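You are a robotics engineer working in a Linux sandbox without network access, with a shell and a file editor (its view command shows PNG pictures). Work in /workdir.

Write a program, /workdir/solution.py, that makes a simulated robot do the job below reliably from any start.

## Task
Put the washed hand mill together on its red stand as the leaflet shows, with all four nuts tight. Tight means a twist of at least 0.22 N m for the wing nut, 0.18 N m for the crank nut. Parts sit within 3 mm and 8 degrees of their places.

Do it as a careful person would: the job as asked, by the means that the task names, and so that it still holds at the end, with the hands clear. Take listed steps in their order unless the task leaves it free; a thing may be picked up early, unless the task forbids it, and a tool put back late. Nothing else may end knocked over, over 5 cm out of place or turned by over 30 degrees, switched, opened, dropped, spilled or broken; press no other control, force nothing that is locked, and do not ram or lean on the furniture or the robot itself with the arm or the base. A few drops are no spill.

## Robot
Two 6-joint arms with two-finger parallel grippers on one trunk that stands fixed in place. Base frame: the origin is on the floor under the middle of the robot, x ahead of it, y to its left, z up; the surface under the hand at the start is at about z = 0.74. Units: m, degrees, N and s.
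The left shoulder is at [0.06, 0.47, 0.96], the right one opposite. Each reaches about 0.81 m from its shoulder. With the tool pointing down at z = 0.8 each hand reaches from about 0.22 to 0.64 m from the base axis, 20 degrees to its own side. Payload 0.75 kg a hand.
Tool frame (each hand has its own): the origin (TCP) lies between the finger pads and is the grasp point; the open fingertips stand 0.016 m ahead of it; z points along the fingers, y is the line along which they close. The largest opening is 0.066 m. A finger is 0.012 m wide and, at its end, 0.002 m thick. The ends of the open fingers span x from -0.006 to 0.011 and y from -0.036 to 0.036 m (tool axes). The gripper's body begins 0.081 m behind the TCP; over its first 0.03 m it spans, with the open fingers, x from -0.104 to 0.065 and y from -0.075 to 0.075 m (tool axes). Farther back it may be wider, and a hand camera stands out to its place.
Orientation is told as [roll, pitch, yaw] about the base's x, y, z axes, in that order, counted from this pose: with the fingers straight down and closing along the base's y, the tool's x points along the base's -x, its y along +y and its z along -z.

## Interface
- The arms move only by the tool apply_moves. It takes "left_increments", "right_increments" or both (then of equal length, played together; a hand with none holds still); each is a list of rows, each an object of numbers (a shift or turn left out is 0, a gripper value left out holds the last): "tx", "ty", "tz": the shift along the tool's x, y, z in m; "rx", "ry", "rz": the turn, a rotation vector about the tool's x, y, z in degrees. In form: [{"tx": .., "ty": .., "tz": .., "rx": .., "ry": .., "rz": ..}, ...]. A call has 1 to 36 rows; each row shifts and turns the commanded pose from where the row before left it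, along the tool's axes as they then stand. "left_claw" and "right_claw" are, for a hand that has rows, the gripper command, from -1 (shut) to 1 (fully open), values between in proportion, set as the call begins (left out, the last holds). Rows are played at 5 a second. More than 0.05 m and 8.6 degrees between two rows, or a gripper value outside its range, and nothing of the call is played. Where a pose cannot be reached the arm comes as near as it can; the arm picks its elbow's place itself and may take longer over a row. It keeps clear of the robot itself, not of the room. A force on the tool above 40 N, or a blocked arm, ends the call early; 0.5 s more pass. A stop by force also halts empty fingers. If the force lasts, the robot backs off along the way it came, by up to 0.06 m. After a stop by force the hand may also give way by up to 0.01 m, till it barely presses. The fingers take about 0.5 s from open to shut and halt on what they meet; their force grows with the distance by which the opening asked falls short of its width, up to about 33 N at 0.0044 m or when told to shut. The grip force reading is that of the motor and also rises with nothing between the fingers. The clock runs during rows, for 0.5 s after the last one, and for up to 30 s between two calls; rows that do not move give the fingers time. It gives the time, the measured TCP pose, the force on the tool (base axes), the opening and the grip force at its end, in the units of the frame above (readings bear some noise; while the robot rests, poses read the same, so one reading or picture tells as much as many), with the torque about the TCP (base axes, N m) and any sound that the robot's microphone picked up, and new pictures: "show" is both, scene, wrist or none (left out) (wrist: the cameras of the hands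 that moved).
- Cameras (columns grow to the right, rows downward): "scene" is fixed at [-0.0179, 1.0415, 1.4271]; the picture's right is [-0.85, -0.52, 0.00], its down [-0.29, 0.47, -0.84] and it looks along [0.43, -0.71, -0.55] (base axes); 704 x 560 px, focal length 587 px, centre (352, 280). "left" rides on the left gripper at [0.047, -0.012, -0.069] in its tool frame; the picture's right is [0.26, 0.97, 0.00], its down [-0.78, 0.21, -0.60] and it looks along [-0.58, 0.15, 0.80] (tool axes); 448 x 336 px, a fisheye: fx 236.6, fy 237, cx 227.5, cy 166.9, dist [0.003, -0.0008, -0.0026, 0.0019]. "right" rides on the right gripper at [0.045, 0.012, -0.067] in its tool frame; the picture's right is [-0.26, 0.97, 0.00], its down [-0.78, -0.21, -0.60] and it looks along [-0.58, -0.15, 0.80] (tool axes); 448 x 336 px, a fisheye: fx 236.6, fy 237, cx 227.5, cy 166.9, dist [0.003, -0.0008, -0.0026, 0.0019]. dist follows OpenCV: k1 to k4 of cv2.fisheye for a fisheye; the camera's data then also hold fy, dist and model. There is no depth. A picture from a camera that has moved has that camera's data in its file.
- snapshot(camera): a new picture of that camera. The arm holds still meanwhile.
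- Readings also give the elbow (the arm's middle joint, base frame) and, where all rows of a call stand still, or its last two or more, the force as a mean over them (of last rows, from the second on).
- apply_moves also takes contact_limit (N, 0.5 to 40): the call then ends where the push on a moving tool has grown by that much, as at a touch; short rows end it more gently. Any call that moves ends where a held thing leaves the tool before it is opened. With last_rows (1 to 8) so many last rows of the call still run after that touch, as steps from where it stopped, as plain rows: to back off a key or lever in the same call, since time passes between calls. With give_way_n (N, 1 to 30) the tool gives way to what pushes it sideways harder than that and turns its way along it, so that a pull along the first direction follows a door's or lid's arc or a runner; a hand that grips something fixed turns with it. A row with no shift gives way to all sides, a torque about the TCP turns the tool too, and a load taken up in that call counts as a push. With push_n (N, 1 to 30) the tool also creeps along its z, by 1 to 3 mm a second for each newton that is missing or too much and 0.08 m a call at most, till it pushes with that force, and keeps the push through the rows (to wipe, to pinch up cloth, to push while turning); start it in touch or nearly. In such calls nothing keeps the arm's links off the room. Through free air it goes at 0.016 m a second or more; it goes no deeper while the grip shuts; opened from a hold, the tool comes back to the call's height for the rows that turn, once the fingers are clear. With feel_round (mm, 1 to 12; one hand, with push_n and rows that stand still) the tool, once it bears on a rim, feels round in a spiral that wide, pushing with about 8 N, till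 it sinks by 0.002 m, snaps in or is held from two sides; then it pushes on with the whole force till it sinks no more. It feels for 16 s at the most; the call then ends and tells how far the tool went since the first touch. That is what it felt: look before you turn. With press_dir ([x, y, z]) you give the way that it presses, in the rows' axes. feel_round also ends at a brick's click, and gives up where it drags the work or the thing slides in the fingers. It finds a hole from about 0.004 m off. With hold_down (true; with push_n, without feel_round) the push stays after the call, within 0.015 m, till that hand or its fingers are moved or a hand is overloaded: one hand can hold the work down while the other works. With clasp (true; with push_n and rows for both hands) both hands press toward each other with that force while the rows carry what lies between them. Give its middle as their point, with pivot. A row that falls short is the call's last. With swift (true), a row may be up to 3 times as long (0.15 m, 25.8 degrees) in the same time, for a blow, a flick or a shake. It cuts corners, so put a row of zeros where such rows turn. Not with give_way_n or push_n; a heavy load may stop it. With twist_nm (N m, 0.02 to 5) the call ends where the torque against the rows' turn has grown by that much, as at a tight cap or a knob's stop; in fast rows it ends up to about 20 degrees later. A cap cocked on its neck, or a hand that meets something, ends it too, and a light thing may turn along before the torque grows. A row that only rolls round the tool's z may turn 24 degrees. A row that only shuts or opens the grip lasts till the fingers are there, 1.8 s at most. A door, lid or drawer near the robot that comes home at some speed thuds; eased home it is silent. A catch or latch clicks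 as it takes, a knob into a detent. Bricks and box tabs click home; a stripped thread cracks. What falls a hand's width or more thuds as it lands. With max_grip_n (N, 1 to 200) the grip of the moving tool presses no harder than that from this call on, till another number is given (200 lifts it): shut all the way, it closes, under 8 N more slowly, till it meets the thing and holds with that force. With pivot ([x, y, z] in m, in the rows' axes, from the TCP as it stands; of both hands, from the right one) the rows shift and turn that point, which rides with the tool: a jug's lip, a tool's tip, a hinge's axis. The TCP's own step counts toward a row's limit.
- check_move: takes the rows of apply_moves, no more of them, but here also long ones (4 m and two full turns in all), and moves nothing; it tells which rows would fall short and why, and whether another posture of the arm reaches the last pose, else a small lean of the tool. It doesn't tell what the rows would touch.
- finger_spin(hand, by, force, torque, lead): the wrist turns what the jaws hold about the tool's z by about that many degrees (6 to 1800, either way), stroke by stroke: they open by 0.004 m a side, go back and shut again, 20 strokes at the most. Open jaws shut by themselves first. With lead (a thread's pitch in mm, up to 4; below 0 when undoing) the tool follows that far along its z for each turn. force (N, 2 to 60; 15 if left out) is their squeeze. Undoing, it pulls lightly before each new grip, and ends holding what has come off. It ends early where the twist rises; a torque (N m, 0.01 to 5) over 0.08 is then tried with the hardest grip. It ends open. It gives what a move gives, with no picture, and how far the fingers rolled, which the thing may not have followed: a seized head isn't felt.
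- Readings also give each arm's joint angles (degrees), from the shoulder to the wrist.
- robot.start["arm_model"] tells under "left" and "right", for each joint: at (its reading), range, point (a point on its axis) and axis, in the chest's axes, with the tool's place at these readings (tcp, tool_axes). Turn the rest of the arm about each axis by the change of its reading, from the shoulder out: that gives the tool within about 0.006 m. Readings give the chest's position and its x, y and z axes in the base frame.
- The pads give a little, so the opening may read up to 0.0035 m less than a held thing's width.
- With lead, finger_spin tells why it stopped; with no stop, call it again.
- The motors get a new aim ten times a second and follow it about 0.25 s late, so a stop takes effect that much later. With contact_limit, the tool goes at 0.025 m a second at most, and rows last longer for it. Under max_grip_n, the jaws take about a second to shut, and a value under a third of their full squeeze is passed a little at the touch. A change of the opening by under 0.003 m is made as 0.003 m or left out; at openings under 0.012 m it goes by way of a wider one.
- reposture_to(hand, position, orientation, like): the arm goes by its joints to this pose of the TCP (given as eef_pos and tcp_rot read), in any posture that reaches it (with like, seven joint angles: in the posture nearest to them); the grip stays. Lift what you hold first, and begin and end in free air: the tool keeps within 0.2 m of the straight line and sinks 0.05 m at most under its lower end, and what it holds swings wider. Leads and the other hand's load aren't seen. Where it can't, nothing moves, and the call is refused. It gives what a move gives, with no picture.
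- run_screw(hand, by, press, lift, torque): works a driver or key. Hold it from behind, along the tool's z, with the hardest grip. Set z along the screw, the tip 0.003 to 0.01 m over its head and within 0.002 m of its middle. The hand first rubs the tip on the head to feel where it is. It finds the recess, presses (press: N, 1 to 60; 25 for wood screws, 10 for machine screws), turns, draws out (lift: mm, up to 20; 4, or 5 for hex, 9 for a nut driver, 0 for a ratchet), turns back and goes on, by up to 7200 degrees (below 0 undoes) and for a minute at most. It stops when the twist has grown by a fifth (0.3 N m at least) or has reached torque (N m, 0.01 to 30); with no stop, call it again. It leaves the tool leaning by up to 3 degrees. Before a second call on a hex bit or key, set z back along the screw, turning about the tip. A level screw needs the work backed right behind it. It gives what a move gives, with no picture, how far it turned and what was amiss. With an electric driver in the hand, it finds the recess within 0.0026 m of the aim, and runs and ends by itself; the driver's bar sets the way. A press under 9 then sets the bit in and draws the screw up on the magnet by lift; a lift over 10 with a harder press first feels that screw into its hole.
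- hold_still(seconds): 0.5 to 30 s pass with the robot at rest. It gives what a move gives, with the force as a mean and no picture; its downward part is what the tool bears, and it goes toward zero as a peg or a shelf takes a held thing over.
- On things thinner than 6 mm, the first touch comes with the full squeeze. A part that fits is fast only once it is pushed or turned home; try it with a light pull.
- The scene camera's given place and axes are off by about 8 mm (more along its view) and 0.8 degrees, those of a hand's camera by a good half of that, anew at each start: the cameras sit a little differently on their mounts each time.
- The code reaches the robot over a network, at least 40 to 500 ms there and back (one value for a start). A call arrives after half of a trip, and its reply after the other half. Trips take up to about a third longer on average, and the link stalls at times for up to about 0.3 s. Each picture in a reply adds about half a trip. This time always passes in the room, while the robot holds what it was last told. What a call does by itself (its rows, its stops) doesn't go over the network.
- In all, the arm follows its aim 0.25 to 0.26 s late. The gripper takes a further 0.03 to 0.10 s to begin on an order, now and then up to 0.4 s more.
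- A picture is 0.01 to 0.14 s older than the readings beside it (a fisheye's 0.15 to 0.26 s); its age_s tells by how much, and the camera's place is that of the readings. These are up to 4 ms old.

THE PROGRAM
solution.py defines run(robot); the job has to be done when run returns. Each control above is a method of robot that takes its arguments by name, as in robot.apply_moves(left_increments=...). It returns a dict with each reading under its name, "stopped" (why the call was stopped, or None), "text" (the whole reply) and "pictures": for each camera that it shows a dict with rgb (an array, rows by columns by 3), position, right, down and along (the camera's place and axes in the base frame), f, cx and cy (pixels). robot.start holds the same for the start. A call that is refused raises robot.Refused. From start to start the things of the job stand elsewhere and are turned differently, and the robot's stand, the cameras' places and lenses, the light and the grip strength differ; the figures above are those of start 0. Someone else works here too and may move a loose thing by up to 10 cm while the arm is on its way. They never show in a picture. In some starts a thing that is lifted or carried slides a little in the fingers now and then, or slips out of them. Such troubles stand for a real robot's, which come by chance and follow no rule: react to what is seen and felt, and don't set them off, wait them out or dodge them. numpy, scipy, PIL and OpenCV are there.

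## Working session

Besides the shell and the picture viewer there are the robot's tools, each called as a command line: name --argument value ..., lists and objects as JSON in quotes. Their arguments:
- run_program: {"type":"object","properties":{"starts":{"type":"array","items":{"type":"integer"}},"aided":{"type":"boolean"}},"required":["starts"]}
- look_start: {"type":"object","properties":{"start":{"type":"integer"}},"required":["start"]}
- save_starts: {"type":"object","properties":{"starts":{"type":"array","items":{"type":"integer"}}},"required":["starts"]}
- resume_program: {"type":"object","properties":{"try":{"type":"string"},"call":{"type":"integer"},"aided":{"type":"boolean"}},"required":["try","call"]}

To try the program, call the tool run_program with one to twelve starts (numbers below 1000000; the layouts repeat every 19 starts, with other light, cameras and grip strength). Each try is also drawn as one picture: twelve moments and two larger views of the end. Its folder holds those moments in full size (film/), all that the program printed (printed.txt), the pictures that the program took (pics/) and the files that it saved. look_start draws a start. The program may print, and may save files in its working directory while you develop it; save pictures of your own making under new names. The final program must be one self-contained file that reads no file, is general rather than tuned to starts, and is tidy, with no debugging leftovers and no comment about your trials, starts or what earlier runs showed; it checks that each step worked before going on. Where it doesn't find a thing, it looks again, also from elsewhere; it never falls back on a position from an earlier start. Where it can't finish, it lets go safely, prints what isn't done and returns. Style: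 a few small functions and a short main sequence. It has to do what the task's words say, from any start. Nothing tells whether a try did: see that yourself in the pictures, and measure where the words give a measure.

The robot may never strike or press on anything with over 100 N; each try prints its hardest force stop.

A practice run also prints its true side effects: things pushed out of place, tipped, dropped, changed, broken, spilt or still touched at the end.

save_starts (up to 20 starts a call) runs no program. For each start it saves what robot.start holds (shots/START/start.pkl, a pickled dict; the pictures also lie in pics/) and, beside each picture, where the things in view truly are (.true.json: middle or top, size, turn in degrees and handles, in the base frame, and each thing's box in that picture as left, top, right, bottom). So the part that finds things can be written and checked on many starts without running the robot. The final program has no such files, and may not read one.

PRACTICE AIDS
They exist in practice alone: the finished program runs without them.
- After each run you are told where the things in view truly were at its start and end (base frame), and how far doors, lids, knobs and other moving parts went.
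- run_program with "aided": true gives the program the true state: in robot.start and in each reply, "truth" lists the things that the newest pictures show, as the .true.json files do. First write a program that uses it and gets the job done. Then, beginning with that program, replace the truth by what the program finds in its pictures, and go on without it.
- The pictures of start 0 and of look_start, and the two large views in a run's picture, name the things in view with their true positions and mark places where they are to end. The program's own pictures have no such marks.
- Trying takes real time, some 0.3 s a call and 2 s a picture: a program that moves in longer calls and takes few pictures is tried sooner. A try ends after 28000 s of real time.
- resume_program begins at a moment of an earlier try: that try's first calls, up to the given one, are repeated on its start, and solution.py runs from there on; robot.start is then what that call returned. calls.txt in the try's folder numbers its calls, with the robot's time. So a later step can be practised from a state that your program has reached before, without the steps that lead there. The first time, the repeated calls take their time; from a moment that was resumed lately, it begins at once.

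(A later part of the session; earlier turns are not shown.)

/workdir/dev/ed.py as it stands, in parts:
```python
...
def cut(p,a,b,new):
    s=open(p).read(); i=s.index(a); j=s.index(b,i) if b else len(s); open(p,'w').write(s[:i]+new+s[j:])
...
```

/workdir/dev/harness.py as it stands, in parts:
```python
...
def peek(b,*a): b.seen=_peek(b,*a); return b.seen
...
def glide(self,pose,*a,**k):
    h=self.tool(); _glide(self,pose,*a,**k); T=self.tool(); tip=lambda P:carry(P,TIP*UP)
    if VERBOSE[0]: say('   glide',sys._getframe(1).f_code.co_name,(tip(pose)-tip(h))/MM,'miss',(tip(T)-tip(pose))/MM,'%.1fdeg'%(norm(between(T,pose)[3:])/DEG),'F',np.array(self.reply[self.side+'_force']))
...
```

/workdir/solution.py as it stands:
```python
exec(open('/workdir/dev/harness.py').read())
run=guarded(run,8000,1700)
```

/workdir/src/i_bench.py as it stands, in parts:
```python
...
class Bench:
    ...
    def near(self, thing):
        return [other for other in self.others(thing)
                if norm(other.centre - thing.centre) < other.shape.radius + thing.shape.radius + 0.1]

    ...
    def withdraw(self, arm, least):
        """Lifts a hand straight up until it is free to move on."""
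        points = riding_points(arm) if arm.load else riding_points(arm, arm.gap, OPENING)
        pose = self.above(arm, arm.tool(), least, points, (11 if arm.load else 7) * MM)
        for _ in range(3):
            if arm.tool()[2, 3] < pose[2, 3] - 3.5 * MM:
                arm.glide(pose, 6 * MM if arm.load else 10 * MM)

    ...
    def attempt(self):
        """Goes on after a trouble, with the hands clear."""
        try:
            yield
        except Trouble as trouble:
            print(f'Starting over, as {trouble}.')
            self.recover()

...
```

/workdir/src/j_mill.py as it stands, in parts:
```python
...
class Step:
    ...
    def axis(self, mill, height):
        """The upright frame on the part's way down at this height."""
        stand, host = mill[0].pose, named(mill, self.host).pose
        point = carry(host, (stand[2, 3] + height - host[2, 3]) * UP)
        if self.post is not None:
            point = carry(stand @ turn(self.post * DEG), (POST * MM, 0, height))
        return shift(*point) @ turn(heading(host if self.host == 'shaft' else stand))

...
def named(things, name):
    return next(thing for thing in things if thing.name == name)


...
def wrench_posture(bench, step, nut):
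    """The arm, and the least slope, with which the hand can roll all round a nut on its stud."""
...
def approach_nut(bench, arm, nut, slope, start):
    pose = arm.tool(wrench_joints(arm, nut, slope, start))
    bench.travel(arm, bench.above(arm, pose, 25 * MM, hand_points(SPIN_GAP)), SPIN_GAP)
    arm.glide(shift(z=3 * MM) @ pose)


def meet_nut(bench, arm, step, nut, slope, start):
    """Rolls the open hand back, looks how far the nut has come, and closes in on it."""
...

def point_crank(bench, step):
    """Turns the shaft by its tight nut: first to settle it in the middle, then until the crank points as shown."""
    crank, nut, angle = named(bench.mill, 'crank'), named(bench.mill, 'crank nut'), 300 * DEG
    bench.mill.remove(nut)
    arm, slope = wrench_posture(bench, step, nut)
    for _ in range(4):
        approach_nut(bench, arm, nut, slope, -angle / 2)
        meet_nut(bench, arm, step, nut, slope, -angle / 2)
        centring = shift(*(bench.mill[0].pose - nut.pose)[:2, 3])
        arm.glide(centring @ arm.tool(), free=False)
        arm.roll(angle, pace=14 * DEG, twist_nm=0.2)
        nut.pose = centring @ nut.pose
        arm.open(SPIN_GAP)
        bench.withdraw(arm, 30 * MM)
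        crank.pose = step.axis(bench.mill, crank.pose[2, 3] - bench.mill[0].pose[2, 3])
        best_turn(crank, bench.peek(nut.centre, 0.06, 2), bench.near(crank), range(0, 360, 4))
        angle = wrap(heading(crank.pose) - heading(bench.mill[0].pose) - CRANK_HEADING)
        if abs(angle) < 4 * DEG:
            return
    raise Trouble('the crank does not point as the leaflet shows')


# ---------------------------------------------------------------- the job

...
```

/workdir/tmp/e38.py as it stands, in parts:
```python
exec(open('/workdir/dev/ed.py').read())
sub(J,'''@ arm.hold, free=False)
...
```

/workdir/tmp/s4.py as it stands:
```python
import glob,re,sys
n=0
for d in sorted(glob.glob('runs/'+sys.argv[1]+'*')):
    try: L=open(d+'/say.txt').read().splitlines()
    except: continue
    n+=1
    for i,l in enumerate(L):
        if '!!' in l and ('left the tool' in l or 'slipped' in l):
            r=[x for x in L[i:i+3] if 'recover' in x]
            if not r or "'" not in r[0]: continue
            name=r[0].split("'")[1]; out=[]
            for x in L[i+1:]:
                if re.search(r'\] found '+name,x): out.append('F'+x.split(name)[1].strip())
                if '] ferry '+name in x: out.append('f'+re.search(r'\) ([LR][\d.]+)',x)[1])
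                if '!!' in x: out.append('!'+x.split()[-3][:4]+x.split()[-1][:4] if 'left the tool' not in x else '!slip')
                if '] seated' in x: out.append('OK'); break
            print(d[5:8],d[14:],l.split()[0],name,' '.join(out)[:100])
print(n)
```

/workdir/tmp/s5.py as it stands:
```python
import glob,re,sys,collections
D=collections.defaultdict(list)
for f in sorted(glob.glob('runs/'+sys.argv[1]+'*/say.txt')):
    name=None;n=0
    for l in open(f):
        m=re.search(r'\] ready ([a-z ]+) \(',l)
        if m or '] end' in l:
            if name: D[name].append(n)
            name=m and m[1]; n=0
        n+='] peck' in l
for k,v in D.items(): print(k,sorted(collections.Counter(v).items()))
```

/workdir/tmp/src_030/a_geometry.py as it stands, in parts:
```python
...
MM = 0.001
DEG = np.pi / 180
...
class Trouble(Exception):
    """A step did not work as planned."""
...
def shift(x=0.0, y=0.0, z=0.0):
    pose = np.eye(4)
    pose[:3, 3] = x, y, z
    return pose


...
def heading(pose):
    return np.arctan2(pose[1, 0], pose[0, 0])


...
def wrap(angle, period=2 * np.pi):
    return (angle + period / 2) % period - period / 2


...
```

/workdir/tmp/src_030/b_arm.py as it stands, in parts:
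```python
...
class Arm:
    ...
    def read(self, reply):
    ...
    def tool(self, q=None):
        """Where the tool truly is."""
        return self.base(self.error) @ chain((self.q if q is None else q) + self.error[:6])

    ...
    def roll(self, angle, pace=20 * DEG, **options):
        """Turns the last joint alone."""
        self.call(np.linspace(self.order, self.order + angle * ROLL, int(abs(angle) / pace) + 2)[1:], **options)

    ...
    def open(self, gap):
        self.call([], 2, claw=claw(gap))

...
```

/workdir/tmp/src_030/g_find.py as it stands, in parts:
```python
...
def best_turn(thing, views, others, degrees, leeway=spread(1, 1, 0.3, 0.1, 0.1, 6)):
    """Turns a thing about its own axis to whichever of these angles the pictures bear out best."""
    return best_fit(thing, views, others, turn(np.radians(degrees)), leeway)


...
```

```bash
cd /workdir && cat > tmp/e39.py <<'E'
exec(open('/workdir/dev/ed.py').read())
cut(J,'def point_crank','# ---------------------------------------------------------------- the job','''def turn_shaft(bench, step, nut, angle):
    """Turns the shaft by its tight nut; backward only so gently that the nut stays tight."""
    arm, slope = wrench_posture(bench, step, nut)
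    approach_nut(bench, arm, nut, slope, -angle / 2)
    meet_nut(bench, arm, step, nut, slope, -angle / 2)
    centring = shift(*(bench.mill[0].pose - nut.pose)[:2, 3])
    arm.glide(centring @ arm.tool(), free=False)
    nut.pose = centring @ nut.pose
    with suppress(Trouble):
        arm.roll(angle, pace=14 * DEG, twist_nm=0.3 if angle > 0 else 0.12)
    arm.open(SPIN_GAP)
    bench.withdraw(arm, 30 * MM)


def point_crank(bench, step):
    """Turns the shaft: first to settle it in the middle, then until the crank points as shown."""
    crank, nut, angle = named(bench.mill, 'crank'), named(bench.mill, 'crank nut'), 300 * DEG
    bench.mill.remove(nut)
    for _ in range(9):
        with bench.attempt():
            turn_shaft(bench, step, nut, angle)
            crank.pose = step.axis(bench.mill, crank.pose[2, 3] - bench.mill[0].pose[2, 3])
            best_turn(crank, bench.peek(nut.centre, 0.06, 2), bench.near(crank), range(0, 360, 4))
            angle = wrap(heading(crank.pose) - heading(bench.mill[0].pose) - CRANK_HEADING - 140 * DEG) + 140 * DEG
            if abs(angle) < 4 * DEG:
                return
    raise Trouble('the crank does not point as the leaflet shows')


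''')
E
python3 tmp/e39.py; grep -n "def wrap" -A3 src/a_geometry.py; grep -h "!!" runs/035*/say.txt | sed 's/^\[[0-9]*\] //; s/row [0-9]*//' | cut -c1-130 | sort | uniq -c; python3 tmp/s5.py 035; python3 tmp/s4.py "035"; grep "seated" runs/035*/say.txt | awk '$3>1.9' | sed 's/runs.//;s/.say.txt//' | cut -c1-120; for d in runs/035*; do grep "twist 0\|twist 1\|== install.*nut\|== install hop\|== point" $d/say.txt | awk '/twist/{t=$3;n++} /==/{if(t)printf "%s(%d) ",t,n;t="";n=0} END{print ""}'; done
```

```text
81:def wrap(angle, period=2 * np.pi):
82-    return (angle + period / 2) % period - period / 2
83-
84-
      1 !! call Trouble the left arm was stopped (stopped in  (left hand): the force on the tool passed its limit at 40 N (the readings ar
      6 !! call Trouble the left arm was stopped (stopped in  (left hand): the held thing left the tool; the commanded pose is now the mea
     36 !! call Trouble the left arm was stopped (stopped in  (left hand): the torque grew by the amount asked; the commanded pose is now 
      6 !! call Trouble the right arm was stopped (stopped in  (right hand): the torque grew by the amount asked; the commanded pose is no
      2 !! put_on Trouble the eared plate sticks on its way down
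      1 !! take Trouble the bush is not where it was
      2 !! take Trouble the round plate is not where it was
      1 !! take Trouble the sweeper is not where it was
bush [(2, 8), (3, 4)]
shaft [(1, 10), (2, 2)]
sweeper [(0, 2), (2, 10), (3, 2)]
round plate [(0, 3), (2, 12)]
auger [(0, 1), (2, 12)]
guard [(1, 11), (9, 1)]
spacer [(0, 1), (1, 35), (2, 1)]
eared plate [(1, 11), (2, 3)]
buffer [(1, 33), (2, 3)]
wing nut [(1, 30), (2, 4), (3, 1), (4, 1)]
hopper [(1, 11), (2, 1)]
crank [(2, 11), (3, 1)]
crank nut [(1, 8), (2, 3), (5, 1)]
035 214 [197] auger F(375,40,18 l89) OK
035 214 [814] wing nut F(454,310,9 l0) !theone) OK
035 224 [108] sweeper F(438,36,13 l0) OK
035 224 [239] spacer F(761,241,9 l89) fL8.0 OK
035 225 [182] round plate F(309,284,4 l0) OK
035 225 [737] wing nut F(296,237,10 l0) !theone) OK
12
035_start210:[855] seated 2.3 crank [0.7 2.3] sup 0.61 true-est [3.9 -1.2 4.1] tilt 6 z 198
035_start212:[840] seated 2.1 crank [0.9 2.1] sup 0.62 true-est [1.2 -1.5 5.3] tilt 6 z 198
035_start223:[857] seated 2.1 crank [0.7 2.1] sup 0.60 true-est [2.7 -4.9 4.5] tilt 6 z 198
035_start225:[936] seated 3.0 crank [0.8 3.0] sup 0.55 true-est [3.9 0.6 1.2] tilt 8 z 198
0.46(2) 0.44(2) 0.41(1) 0.38(2) 
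0.49(2) 0.49(2) 0.42(2) 0.32(14) 
0.42(1) 0.73(1) 0.46(2) 0.32(3) 
0.52(2) 0.49(1) 0.40(1) 0.42(17) 
0.62(1) 0.49(1) 0.56(2) 0.35(11) 
0.44(1) 0.42(1) 0.40(1) 0.29(4) 
0.42(2) 0.49(2) 0.43(1) 0.34(8) 
0.52(25) 0.45(1) 0.42(2) 0.41(1) 
0.42(1) 0.55(2) 0.44(2) 0.33(10) 
0.49(1) 0.56(2) 0.51(2) 0.34(7) 
0.53(2) 0.44(1) 0.49(2) 0.26(10) 
0.45(1) 0.40(1) 0.42(3) 0.31(5) 
```

```bash
cd /workdir && awk 'length>120' src/*.py | head; wc -l src/*.py | tail -1; (timeout 400 python3 dev/mock.py 9 > tmp/mockA.txt 2>&1; tail -5 tmp/mockA.txt | cut -c1-300)
```

```text
  2079 total
start 9: | bus R0.5 t8/8 d4 | sha R0.3 t8/8 d0 | swe R5.7 t40/40 d16 | rou L1.8 t32/32 d0 | aug R0.8 t16/16 d0 | gua L2.2 t24/24 d12 | spa R2.1 t24/24 d0 | spa R0.8 t16/16 d0 | spa R0.1 t8/8 d0 | ear L1.7 t32/32 d0 | buf R1.7 t16/16 d2 | buf R0.9 t16/16 d2 | buf R0.7 t16/16 d2 | buf | win f(win L7.3
    calls 843 pics 282 rows 7525 99s rss 174
```

```bash
cd /workdir && cat tmp/mockA.txt | cut -c280-900; cat dev/build.py; cat src/j_mill.py
```

```text
 buf | win f(win L7.3 g1) R2.6 t24/24 d0 r15 wr22 | buf | win f(win L8.1 g2) f(win L5.1 g1) R0.9 t16/16 d0 r45 wl2 | buf | win f(win R7.2 g1) f(win R4.4 g1) R0.5 t8/8 d0 r170 wr2 | hop L0.8 t22/22 d0 | cra R0.4 t16/16 d0 | cra R0.5 t16/16 d0 r135 wr8 wr8 wr8 The mill is put together and its four nuts are tight.

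import glob
s=''.join(open(f).read() for f in sorted(glob.glob('/workdir/src/*.py'))); open('/workdir/solution.py','w').write(s); print(s.count('\n'),'lines')


# ---------------------------------------------------------------- the steps of the leaflet

ANY_TURN, SIXTHS = range(0, 360, 15), range(0, 360, 60)
CRANK_HEADING, CRANK_DROOP = -90 * DEG, 5 * DEG


class Step:
    """A part's place. Heights are those of its underside over the stand's, in millimetres: at its seat, at the
    narrow gates on its way down, clear of everything, and how far it may be left to slide down by itself.
    A nut also has the torque that it needs."""

    def __init__(self, name, seat, gates, clear, host='stand', turns=ANY_TURN, post=None, slide=0, torque=0):
        self.name, self.host, self.turns, self.post, self.slide, self.torque = name, host, turns, post, slide, torque
        self.seat, self.gates, self.clear = seat * MM, np.array(gates) * MM, clear * MM

    def axis(self, mill, height):
        """The upright frame on the part's way down at this height."""
        stand, host = mill[0].pose, named(mill, self.host).pose
        point = carry(host, (stand[2, 3] + height - host[2, 3]) * UP)
        if self.post is not None:
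            point = carry(stand @ turn(self.post * DEG), (POST * MM, 0, height))
        return shift(*point) @ turn(heading(host if self.host == 'shaft' else stand))

    def offset(self, mill, thing):
        """How far a thing is beside the axis, and over the seat."""
        miss = thing.pose[:3, 3] - self.axis(mill, self.seat)[:3, 3]
        return norm(miss[:2]), miss[2]

    def goals(self, mill):
        """The poses in which the part may be let go, and their costs."""
        seat, slides = self.axis(mill, self.seat), np.arange(0, self.slide + 1, 4 if self.slide > 6 else 2)
        poses = [shift(z=slide * MM) @ seat @ turn(angle * DEG) for angle in self.turns for slide in slides]
        return np.array(poses), np.tile(slides, len(self.turns)) / (8 if self.name in HEAVY else 15)


POSTS = (0, 120, 240)
STEPS = [
    Step('bush', 32, [50, 43], 50, slide=6),
    Step('shaft', 34, [60], 60, 'bush', range(30, 390, 60)),
    Step('sweeper', 52.5, [186, 162], 186, 'shaft', SIXTHS, slide=16),
    Step('round plate', 76, [197, 173], 197, 'shaft', SIXTHS, slide=20),
    Step('auger', 94, [197, 173], 197, 'shaft', SIXTHS, slide=8),
    Step('guard', 44, [61], 197, turns=[0], slide=20),
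    *(Step('spacer', 60, [114], 114, post=post, slide=8) for post in POSTS),
    Step('eared plate', 86, [114], 197, turns=POSTS, slide=16),
    *(Step('buffer', 93, [114], 114, post=post, slide=4) for post in POSTS),
    *(Step('wing nut', 102, [114], 114, post=post, torque=0.22) for post in POSTS),
    Step('hopper', 93, [105], 197, 'eared plate', slide=4),
    Step('crank', 173, [197, 185], 197, 'shaft', SIXTHS),
    Step('crank nut', 186.5, [198], 197, 'shaft', torque=0.18),
]


def named(things, name):
    return next(thing for thing in things if thing.name == name)


# ---------------------------------------------------------------- bringing parts within easy reach

EASY = 3.5


def ways_to_take(bench, thing, grips):
    """The ways to take a thing with these grips, or the one in which it is held already."""
    arm = bench.holder(thing)
    if arm:
        return [Plan(np.zeros(1), arm, grip, arm.hold[None], [arm.gap]) for grip in grips if grip is arm.grip]
    return pickups(bench.arms, thing, grips, bench.others(thing), bench.keep_off)


def all_grips(name):
    return GRIPS[name] + SPARE_GRIPS.get(name, [])


def direct_plan(bench, step, thing):
    ways = ways_to_take(bench, thing, GRIPS[thing.name])
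    return best_plan(ways, *step.goals(bench.mill), step.clear - step.seat + 10 * MM, bench.terrain(thing))


def tipped(shape, rest, tilt):
    """A resting pose tipped up on the table, and how high its middle then is."""
    pose = turn(tilt, 0) @ shift(*-carry(rest, shape.centre)) @ rest
    height = -carry(pose, shape.skin)[:, 2].min()
    return shift(z=TABLE + height) @ pose, height


def stances(thing):
    """Poses over the origin in which to let go of a thing, each with the pose in which it then comes to rest:
    as it lies now, or nearer to upright, which may fall as far short as its weight will make up for."""
    step = np.pi if thing.name in ('wing nut', 'crank') else 30 * DEG
    side = np.round(np.arctan2(*thing.pose[2, :2]) / step) * step
    for rest in resting_poses(thing.shape)[thing.name == 'shaft':]:
        righting = (lean(thing.pose) - lean(rest)) / DEG
        tilts = np.radians(max(righting - 128, 0) + np.array([0, 12, 24]) if righting > 45 else [0])
        rolls = np.arange(0, 359 * DEG, step) if righting > 45 and lean(thing.pose) > 150 * DEG else [side]
        for tilt, roll in itertools.product(tilts, rolls):
            (down, _), (pose, height), (_, farther) = [tipped(thing.shape, rest @ turn(roll), angle)
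                                                       for angle in (0, tilt, tilt + 12 * DEG)]
            if (righting > -20 or thing.name == 'shaft') and (farther > height or not tilt):
                yield pose, down, tilt


def stopovers(bench, step, thing, ways):
    """Goals on free parts of the table from which a part is easy to take further: poses, rests and costs."""
    room = clearance((np.maximum(height_map(bench.things), bench.keep_off) == 0) & bench.table)
    free = np.argwhere((clearance(bench.ground) > 25 * MM)[::10, ::10]) * 10
    points = np.c_[CORNER + free * CELL, np.full(len(free), TABLE + 20 * MM)]
    seat, reach = carry(bench.mill[0].pose, [(step.seat + 30 * MM) * UP]), HEAVY_REACH if thing.name in HEAVY else 1
    there = np.min([ease(way.arm, points, reach) + way.cost.min() for way in ways], 0)
    onward = np.min([ease(arm, points, reach) + np.minimum(ease(arm, seat), 9) for arm in bench.arms], 0)
    spare = room[tuple(free.T)] - thing.shape.radius
    costs = onward + 2 * np.clip(1 - spare / (60 * MM), 0, 1) ** 2
    costs += norm(points - thing.centre, axis=1) + norm(points - seat, axis=1)
    options = list(stances(thing))
    some = np.argsort(there + costs + np.maximum(8 - spare / MM, 0))[:30:1 if len(options) < 10 else 4]
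    places = np.concatenate([shift(*points[k, :2]) @ turn(np.arange(0, 360, 30) * DEG) for k in some])
    halfway = places @ shift(z=TABLE + 10 * MM) @ turn(45 * DEG, 0) @ turn(np.pi, 1)
    righting = np.min([reach_costs(arm, halfway @ turn(roll * DEG), LIFT)
                       for arm in bench.arms for roll in (90, -90)], 0)
    costs = [np.repeat(costs[some], 12) + min(tilt / (17 * DEG), 1 + tilt) ** 2
             + (1 + 1.5 * lean(rest) ** 2 + righting if lean(rest) > 30 * DEG else 0) for _, rest, tilt in options]
    goals, rests = [np.concatenate([places @ option[k] for option in options]) for k in (0, 1)]
    skin = thing.shape.skin[::len(thing.shape.skin) // 150]
    return goals, rests, np.where(room[cells(spots(rests, skin))].min(1) > 8 * MM, np.concatenate(costs), np.inf)


def ferry_plan(bench, step, thing, look_ahead=True):
    """The best move to a stopover, with the cost of the way on from there counted in, and the rest there."""
    ways, terrain = ways_to_take(bench, thing, all_grips(thing.name)), bench.terrain(thing)
    best, pose = (Plan(), None), thing.pose
    if least_cost(ways) == np.inf:
        return best
    goals, rests, costs = stopovers(bench, step, thing, ways)
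    for _ in range(4):
        plan = best_plan(ways, goals, costs, LIFT, terrain)
        if plan.cost >= best[0].cost:
            break
        thing.pose = rest = rests[norm(goals - plan.goal, axis=(1, 2)).argmin()]
        onward = min(direct_plan(bench, step, thing).cost, 20) if look_ahead and lean(rest) < 30 * DEG else 0
        thing.pose = pose
        if plan.cost + onward < best[0].cost:
            best = plan._replace(cost=plan.cost + onward), rest
        if onward < 2:
            break
        nearby = np.exp(-norm(goals[:, :3, 3] - plan.goal[:3, 3], axis=1) / 0.05)
        costs = costs + 2 * nearby * (1 + goals[:, :3, 0] @ plan.goal[:3, 0])
    return best


def ferry(bench, thing, plan, rest):
    bench.take(thing, plan)
    bench.set_down(plan.arm, plan.goal, rest)


def move_aside(bench, thing):
    """Takes a loose part to a free place on the table, and tells whether there was a way to."""
    bench.locate(thing)
    plan, rest = ferry_plan(bench, named(STEPS, thing.name), thing, look_ahead=False)
    if np.isfinite(plan.cost):
        ferry(bench, thing, plan, rest)
    return np.isfinite(plan.cost)


def make_room(bench, thing):
    """Moves aside the nearest of the loose parts that keep the fingers from a thing, and tells whether it did."""
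    loose = [other for other in bench.near(thing) if other not in bench.mill and other.name not in ('block', 'shaft')]
    ways = pickups(bench.arms, thing, all_grips(thing.name), bench.others(thing, *loose), bench.keep_off)
    loose.sort(key=lambda other: norm((other.skin - thing.centre)[:, :2], axis=1).min())
    return not bench.holder(thing) and least_cost(ways) < np.inf and any(move_aside(bench, other) for other in loose)


def make_ready(bench, step, thing):
    """Moves a part about on the table, if need be, until it can be taken to its place; returns that plan.
    A part that is still held after a trouble is taken afresh, except for the shaft, which does not stand alone."""
    bench.empty_hands(thing)
    for _ in range(5):
        bench.locate(thing)
        plan = direct_plan(bench, step, thing)
        cost = plan.cost + 50 * bool(bench.holder(thing) and thing.name != 'shaft')
        detour, rest = ferry_plan(bench, step, thing) if cost > EASY else (Plan(), None)
        if cost < detour.cost + 1:
            return plan
        if np.isfinite(detour.cost):
            ferry(bench, thing, detour, rest)
        elif not make_room(bench, thing):
            break
    raise Trouble(f'the {thing.name} cannot be taken as it lies')


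def hemmed_in_later(bench, steps):
    """The parts that are much easier to take now than once the mill has grown."""
    mill, fixed = list(bench.mill), [thing for thing in bench.things if thing.name == 'block']
    for step, after in zip(steps, steps[1:] + [None]):
        if not after or after.name != step.name:
            for thing in [thing for thing in bench.others(*bench.mill) if thing.name == step.name != 'shaft']:
                later = least_cost(pickups(bench.arms, thing, all_grips(step.name), mill + fixed, bench.keep_off))
                if later > EASY and least_cost(ways_to_take(bench, thing, all_grips(step.name))) < later - 1:
                    yield thing
        mill.append(Thing(step.name, step.goals(mill)[0][0]))


def fetch_ahead(bench, steps):
    """Brings out the parts that the growing mill would hem in."""
    for thing in hemmed_in_later(bench, steps):
        for _ in range(3):
            with bench.attempt():
                move_aside(bench, thing)
                break
        bench.empty_hands()


# ---------------------------------------------------------------- putting parts on

PECKS = [(r * np.cos(2.4 * k), r * np.sin(2.4 * k)) for k, r in enumerate(np.r_[0, 0, 0.4:3.4:22j] * MM)]
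SWAYS = [shift(*offset) for offset in [(0, 0), *PECKS[-5:]]]
PLAY = {'wing nut': range(0, 180, 20), 'sweeper': (0, -7, 7), 'crank': (0, -6, 6, -12, 12, -18, 18)}


def look_down(bench, arm, step, height, lodging):
    """Corrects from one picture the poses of the load, of the mill, and of the part that is to take the load,
    which was last known at `lodging` on the stand."""
    view, host = bench.see_load(arm), named(bench.mill, step.host)
    host.pose = bench.mill[0].pose @ lodging
    bench.see_mill([view], step.axis(bench.mill, height)[:3, 3], [arm.load])
    if step.host != 'stand':
        move, _ = fit([host], [view], host.pose, spread(0.4, 0.4, 0.01, 0.01, 0.01, 1), bench.others(host), 4)
        host.pose = move @ host.pose


def turning_range(bench, arm, step, angle):
    """The angles about its axis through which the hand can turn the load, in the order that tightens a nut."""
    angles = angle + np.arange(360, -361, -5) * DEG
    high, low = [arm.joints(step.axis(bench.mill, height) @ turn(angles) @ arm.hold)
                 for height in (step.clear + 15 * MM, step.gates[-1] - 7 * MM)]
    good = (strain(high) < 3) & (abs(high[:, 5]) < 158 * DEG)
    good &= bench.terrain(arm.load).arm_room(arm, np.nan_to_num(low), BODY) > 4 * MM
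    good[len(angles) // 2] = True
    bad = np.flatnonzero(np.r_[True, ~good[1:]])
    return angles[bad[bad < len(angles) // 2].max() + 1:bad[bad > len(angles) // 2].min()]


def enter(bench, arm, step, gate, angle):
    """Dips the load at a gate until it sinks in: each time after a fresh look, and later a little to one side and,
    if its place allows, with a twist to and fro."""
    def lower(depth, offset=(0, 0), turned=angle):
        pose = shift(*offset) @ step.axis(bench.mill, gate - depth) @ turn(turned)
        arm.glide(pose @ arm.hold, 2.5 * MM, free=depth < 0)
        return step.axis(bench.mill, gate)[2, 3] - (arm.tool() @ inv(arm.hold))[2, 3]

    enough, rim = 2.2 * MM if step.torque else 3.5 * MM, np.inf
    lodging = inv(bench.mill[0].pose) @ named(bench.mill, step.host).pose
    for count, offset in enumerate(PECKS):
        if lower(-5 * MM) < -15 * MM:
            raise Trouble(f'the {step.name} meets something over its place')
        look_down(bench, arm, step, gate, lodging)
        lower(-2.5 * MM, offset)
        depth = lower(4.5 * MM, offset)
        if depth < enough and count % 2 and len(step.turns) >= 6 and not step.torque:
            twist = min(10 + 5 * count, 25) * DEG
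            for turned in [*turning_range(bench, arm, step, angle)[[0, -1]].clip(angle - twist, angle + twist), angle]:
                depth = lower(4.5 * MM, offset, turned)
        if depth > min(enough, rim + 2.8 * MM) or depth > 1.2 * MM and lower(7 * MM) > enough:
            return
        rim = min(rim, depth) if step.torque else rim
    raise Trouble(f'the {step.name} does not go into its place')


def fence_knob(bench, step, height):
    """Sets how high the hands keep over the knob's whole circle, for the crank goes round with its nut."""
    x, y = bench.mill[0].pose[:2, 3]
    if step.name == 'crank nut':
        bench.keep_off[abs(np.hypot(X - x, Y - y) - 89.5 * MM) < 14 * MM] = height


def put_on(bench, step, thing):
    """Takes a part to its place and lets it go there; a nut gets its first turn."""
    fence_knob(bench, step, 0)
    plan = make_ready(bench, step, thing)
    arm, mill = plan.arm, bench.mill
    angle, release = heading(plan.goal) - heading(step.axis(mill, 0)), plan.goal[2, 3] - mill[0].pose[2, 3]
    bench.take(thing, plan)
    fence_knob(bench, step, 234 * MM)
    angles = turning_range(bench, arm, step, angle) if step.torque else np.array([angle])
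    entry = step.axis(mill, step.clear) @ turn(angles[0]) @ arm.hold
    bench.travel(arm, bench.above(arm, entry, 12 * MM, riding_points(arm)))
    for gate in step.gates:
        enter(bench, arm, step, gate, angles[0])
    if step.torque:
        with suppress(Trouble):
            arm.follow(arm.joints(step.axis(mill, step.clear - 7 * MM) @ turn(angles) @ arm.hold), free=False)
        angle = heading(arm.tool() @ inv(arm.hold)) - heading(step.axis(mill, 0))
        bench.let_go(arm, step.axis(mill, step.clear - 4.5 * MM) @ turn(angle), 25 * MM)
    else:
        with suppress(Trouble):
            arm.glide(step.axis(mill, release) @ turn(angle) @ arm.hold, free=False)
        if (arm.tool() @ inv(arm.hold) - step.axis(mill, release))[2, 3] > 8 * MM:
            raise Trouble(f'the {step.name} sticks on its way down')
        bench.let_go(arm, step.axis(mill, step.seat) @ turn(angle), max(step.clear - release, 20 * MM) + 10 * MM)


def height_over_seat(bench, step, thing):
    """Looks how far a part is from being down in its place; infinite where it is not on its way there."""
    if bench.holder(thing) or step.offset(bench.mill, thing)[0] > 5 * MM:
        return np.inf
    seat = step.axis(bench.mill, step.seat)
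    thing.pose = seat @ turn(heading(thing.pose) - heading(seat)) @ turn(CRANK_DROOP * (thing.name == 'crank'), 1)
    views, others = bench.close_up(thing.name, thing.centre), bench.near(thing)
    thing.pose = bench.see_mill(views, thing.centre, [thing], 1) @ thing.pose
    tilt = 2 if thing.name == 'crank' else 0.3
    turns, leeway = turn(np.radians(PLAY.get(thing.name, [0]))), spread(1, 1, 1, tilt, tilt, 2)
    stuck, rises = Thing(thing.name, thing.pose), np.arange(4 * MM, step.clear - step.seat + 4 * MM, 4 * MM)
    support = best_fit(thing, views, others, np.concatenate([sway @ turns for sway in SWAYS]), leeway, 0.55)
    if support < 0.55:
        higher = best_fit(stuck, views, others, np.concatenate([shift(z=rise) @ turns for rise in rises]), leeway)
        if higher > support + 0.05:
            thing.pose, support = stuck.pose, higher
    if thing.name in ('shaft', 'guard'):
        best_turn(thing, views, others, range(0, PERIODS[thing.name], 6), spread(0.3, 0.3, 0.1, 0.1, 0.1, 4))
    askew = thing.name == 'guard' and abs(wrap(heading(thing.pose) - heading(seat))) > 4.5 * DEG
    return step.offset(bench.mill, thing)[1] if support > 0.35 and not askew else np.inf


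# ---------------------------------------------------------------- nuts

PITCH, SPIN_GAP, FORK_GAP, STROKE = 1.3 * MM, 48 * MM, 21 * MM, 162 * DEG
WRENCH_GRIPS = {'wing nut': Grip(13, 16.8, 6.5), 'crank nut': Grip(12.5, 31.4)}


def wrench_pose(nut, slope):
    """The tool's pose on a nut, with the fingers along an axis of the given slope."""
    grip = WRENCH_GRIPS[nut.name]
    return (shift(*(nut.pose @ grip.point)[:3, 3]) @ slope @ turn(heading(nut.pose)) @ turn(np.pi, 1)
            @ shift(z=-grip.pinch[2, 3]))


def wrench_posture(bench, step, nut):
    """The arm, and the least slope, with which the hand can roll all round a nut on its stud."""
    terrain = Terrain([thing for thing in bench.others(nut) if thing.name != 'buffer'], bench.keep_off)
    slopes = [(turn(side) @ turn(tilt, 1) @ turn(-side), tilt) for tilt in np.arange(0, 27) * DEG
              for side in np.arange(0, 360 if tilt else 1, 8) * DEG]
    best, seated = (np.inf,), Thing(nut.name, step.axis(bench.mill, step.seat))
    for arm, (slope, tilt) in itertools.product(bench.arms, slopes):
        tool = wrench_pose(seated, slope)
        cost = strain(arm.joints(shift(z=14 * MM) @ tool) * (1 - ROLL)) + tilt / (6 * DEG)
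        if cost < best[0]:
            sweep = arm.joints(tool) * (1 - ROLL) + np.arange(-165, 166, 10)[:, None] * DEG * ROLL
            room = terrain.arm_room(arm, sweep, np.vstack([BODY, both(FINGER_ROOT, SPIN_GAP)])).min()
            best = min(best, (cost + 6 * max(1 - room / (6 * MM), 0) + 100 * (room < 1 * MM), arm, slope), key=cheapest)
    if best[0] > 100:
        raise Trouble(f'there is no room to turn the {nut.name}')
    return best[1:]


def wrench_joints(arm, nut, slope, start):
    """The posture on a nut with the last joint at `start`, or for a wing nut at the next angle that suits its wings."""
    q = arm.joints(wrench_pose(nut, slope))
    q[5] = start + ((q[5] - start) % np.pi if nut.name == 'wing nut' else 0)
    return q


def approach_nut(bench, arm, nut, slope, start):
    pose = arm.tool(wrench_joints(arm, nut, slope, start))
    bench.travel(arm, bench.above(arm, pose, 25 * MM, hand_points(SPIN_GAP)), SPIN_GAP)
    arm.glide(shift(z=3 * MM) @ pose)


def meet_nut(bench, arm, step, nut, slope, start):
    """Rolls the open hand back, looks how far the nut has come, and closes in on it."""
    q, winged = wrench_joints(arm, nut, slope, start), nut.name == 'wing nut'
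    arm.open(SPIN_GAP)
    arm.roll(q[5] - arm.q[5], rest=3, show='wrist')
    views, others = [View(arm)], bench.near(nut)
    nut.pose = bench.see_mill(views, nut.centre, [nut]) @ nut.pose
    if winged:
        nut.pose = shift(*step.axis(bench.mill, step.seat)[:2, 3], nut.pose[2, 3]) @ turn(heading(nut.pose))
        best_turn(nut, views, others, range(0, 180, 15), spread(0.003, 0.003, 1, 0.01, 0.01, 8))
    else:
        best_fit(nut, views, others, SWAYS, spread(0.7, 0.7, 1.5, 0.01, 0.01, 0.01), 0.48)
    near = (1.8 if winged else 1.2) * MM
    arm.settle(arm.tool(wrench_joints(arm, nut, slope, max(q[5] - np.pi / 2 * winged, -STROKE))), near, near)
    if winged:
        arm.open(FORK_GAP)
    elif not arm.shut(WRENCH_GRIPS[nut.name]):
        raise Trouble(f'the fingers have missed the {nut.name}')


def screwed(nut, angle):
    return nut.pose @ shift(z=-PITCH * angle / (2 * np.pi)) @ turn(-angle)


def feel_tight(arm, end, torque):
    """Rolls on in small steps, up to an angle of the last joint, and tells whether the nut resists enough."""
    twists, tight = [0.0] * 3, False
    try:
        while not tight and arm.q[5] < end - 3 * DEG and len(twists) < 30:
            arm.roll(min(end - arm.q[5], np.clip(torque + 0.25 - twists[-1], 0.15, 0.4) * 28 * DEG))
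            twists.append(arm.twist())
            tight = twists[-1] > torque + 0.18 or min(twists[-3:]) > torque + 0.06
        arm.roll(arm.q[5] - arm.order[5])
    except Trouble:
        return tight or not arm.reply['stopped']
    return tight


def tighten_wing_nut(bench, arm, step, nut, slope):
    """Turns the wings with the fingers as a loose fork, slowly near the seat, until they resist."""
    for _ in range(25):
        meet_nut(bench, arm, step, nut, slope, -STROKE)
        start, pace = arm.q[5], 7 if step.offset(bench.mill, nut)[1] < 2.5 * MM else 16
        with suppress(Trouble):
            arm.roll(STROKE - start, pace=pace * DEG, twist_nm=0.15)
        tight = arm.reply['stopped'] and feel_tight(arm, STROKE, step.torque)
        nut.pose = screwed(nut, max(arm.q[5] - start - 35 * DEG, 0))
        with suppress(Trouble):
            arm.roll(-25 * DEG, claw=claw(SPIN_GAP))
        if tight:
            return True
    return False


def tighten_crank_nut(bench, arm, step, nut, slope):
    """Runs the nut down in long strokes, and tightens it in careful ones. The shaft would turn along, so the hand
    brakes it by leaning it against its bush: gently in the long strokes, firmly in the careful ones, which are so
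    short that the push stays on the flat of a finger."""
    inward, limit, firm = -unit((nut.centre - arm.shoulder[:3, 3]) * (1, 1, 0)), np.inf, 9
    for _ in range(30):
        careful = min(step.offset(bench.mill, nut)[1], limit) < 1.2 * MM
        meet_nut(bench, arm, step, nut, slope, -125 * DEG if careful else -STROKE)
        start, height = arm.q[5], min(step.offset(bench.mill, nut)[1], limit)
        if careful:
            firm = min(firm + 0.7, 15)
            with arm.pressing(firm * inward - 2 * UP):
                if feel_tight(arm, start + 70 * DEG, step.torque):
                    return True
        else:
            angle, limit = np.clip((height - 0.8 * MM) / PITCH * 2 * np.pi, 20 * DEG, STROKE - start), 0
            with suppress(Trouble), arm.pressing(4.5 * inward - 3 * UP):
                arm.roll(angle, pace=14 * DEG, twist_nm=0.2)
                limit = height - 0.5 * PITCH * angle / (2 * np.pi)
        nut.pose = screwed(nut, arm.q[5] - start)
    return False


def tighten(bench, step, nut):
    """Screws a nut down, and tells whether it has become tight."""
    arm, slope = wrench_posture(bench, step, nut)
    approach_nut(bench, arm, nut, slope, -STROKE)
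    tight = (tighten_wing_nut if nut.name == 'wing nut' else tighten_crank_nut)(bench, arm, step, nut, slope)
    arm.open(SPIN_GAP)
    bench.withdraw(arm, 30 * MM)
    return tight


def turn_shaft(bench, step, nut, angle):
    """Turns the shaft by its tight nut; backward only so gently that the nut stays tight."""
    arm, slope = wrench_posture(bench, step, nut)
    approach_nut(bench, arm, nut, slope, -angle / 2)
    meet_nut(bench, arm, step, nut, slope, -angle / 2)
    centring = shift(*(bench.mill[0].pose - nut.pose)[:2, 3])
    arm.glide(centring @ arm.tool(), free=False)
    nut.pose = centring @ nut.pose
    with suppress(Trouble):
        arm.roll(angle, pace=14 * DEG, twist_nm=0.3 if angle > 0 else 0.12)
    arm.open(SPIN_GAP)
    bench.withdraw(arm, 30 * MM)


def point_crank(bench, step):
    """Turns the shaft: first to settle it in the middle, then until the crank points as shown."""
    crank, nut, angle = named(bench.mill, 'crank'), named(bench.mill, 'crank nut'), 300 * DEG
    bench.mill.remove(nut)
    for _ in range(9):
        with bench.attempt():
            turn_shaft(bench, step, nut, angle)
            crank.pose = step.axis(bench.mill, crank.pose[2, 3] - bench.mill[0].pose[2, 3])
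            best_turn(crank, bench.peek(nut.centre, 0.06, 2), bench.near(crank), range(0, 360, 4))
            angle = wrap(heading(crank.pose) - heading(bench.mill[0].pose) - CRANK_HEADING - 140 * DEG) + 140 * DEG
            if abs(angle) < 4 * DEG:
                return
    raise Trouble('the crank does not point as the leaflet shows')


# ---------------------------------------------------------------- the job

def install(bench, step):
    """Gets one part into its place, starting over where something goes wrong."""
    thing, tight = bench.loose(step.name), not step.torque
    for _ in range(9):
        with bench.attempt():
            height = height_over_seat(bench, step, thing)
            if tight and height < 3.5 * MM:
                return bench.mill.append(thing)
            if step.torque and height < step.clear - step.seat:
                tight = tighten(bench, step, thing)
            else:
                put_on(bench, step, thing)
    raise Trouble(f'the {step.name} could not be put in its place')


def confirm(bench, step):
    """Looks again at a part that is already on the mill, and puts it back if it has come off."""
    alike = [thing for thing in bench.mill if thing.name == step.name]
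    bench.mill.remove(min(alike, key=lambda thing: step.offset(bench.mill, thing)))
    install(bench, step)


def run(robot):
    bench, steps = Bench(robot), list(STEPS)
    try:
        bench.park()
        bench.explore()
        while steps:
            if steps[0].name in ('bush', 'sweeper'):
                fetch_ahead(bench, steps)
            if steps[0].name == 'wing nut':
                confirm(bench, named([step for step in STEPS if step.post == steps[0].post], 'buffer'))
            install(bench, steps[0])
            steps.pop(0)
        point_crank(bench, STEPS[-1])
        print('The mill is put together and its four nuts are tight.')
    except Exception as trouble:
        print(f'Stopped, as {trouble}. Not in place:', ', '.join(step.name for step in steps) or 'nothing')
    with suppress(Trouble, robot.Refused):
        bench.recover()
        bench.empty_hands()
    with suppress(Trouble, robot.Refused):
        bench.park()
```

```bash
cd /workdir && python3 dev/build.py && grep -n -i -E "say\(|checkpoint|truth|pickle|open\(['\"]|debug|trial|start [0-9]|run [0-9]|imwrite|print\(" solution.py | cut -c1-160; python3 -m pyflakes solution.py 2>&1 | head; grep -n "^import\|^from" solution.py; cp -r src tmp/src_036
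```

```text
2079 lines
857:    def trials(self, name, pose, others, heights):
884:            for merit, thing in self.trials(name, pose, others, heights):
1445:        pinch, others, trials = tool @ arm.grip.pinch, self.near(thing), []
1452:            trials.append((support + 0.12 - better, inv(move @ slip @ before) @ tool))
1453:        cost, slipped = min(trials, key=cheapest)
1545:            print(f'Starting over, as {trouble}.')
2072:        print('The mill is put together and its four nuts are tight.')
2074:        print(f'Stopped, as {trouble}. Not in place:', ', '.join(step.name for step in steps) or 'nothing')
python3.13: No module named pyflakes
7:import itertools
8:from collections import namedtuple
9:from contextlib import contextmanager, suppress
10:from functools import lru_cache
11:from operator import itemgetter
13:import cv2
14:import numpy as np
15:from numpy.linalg import inv, norm
16:from scipy.spatial.transform import Rotation
```

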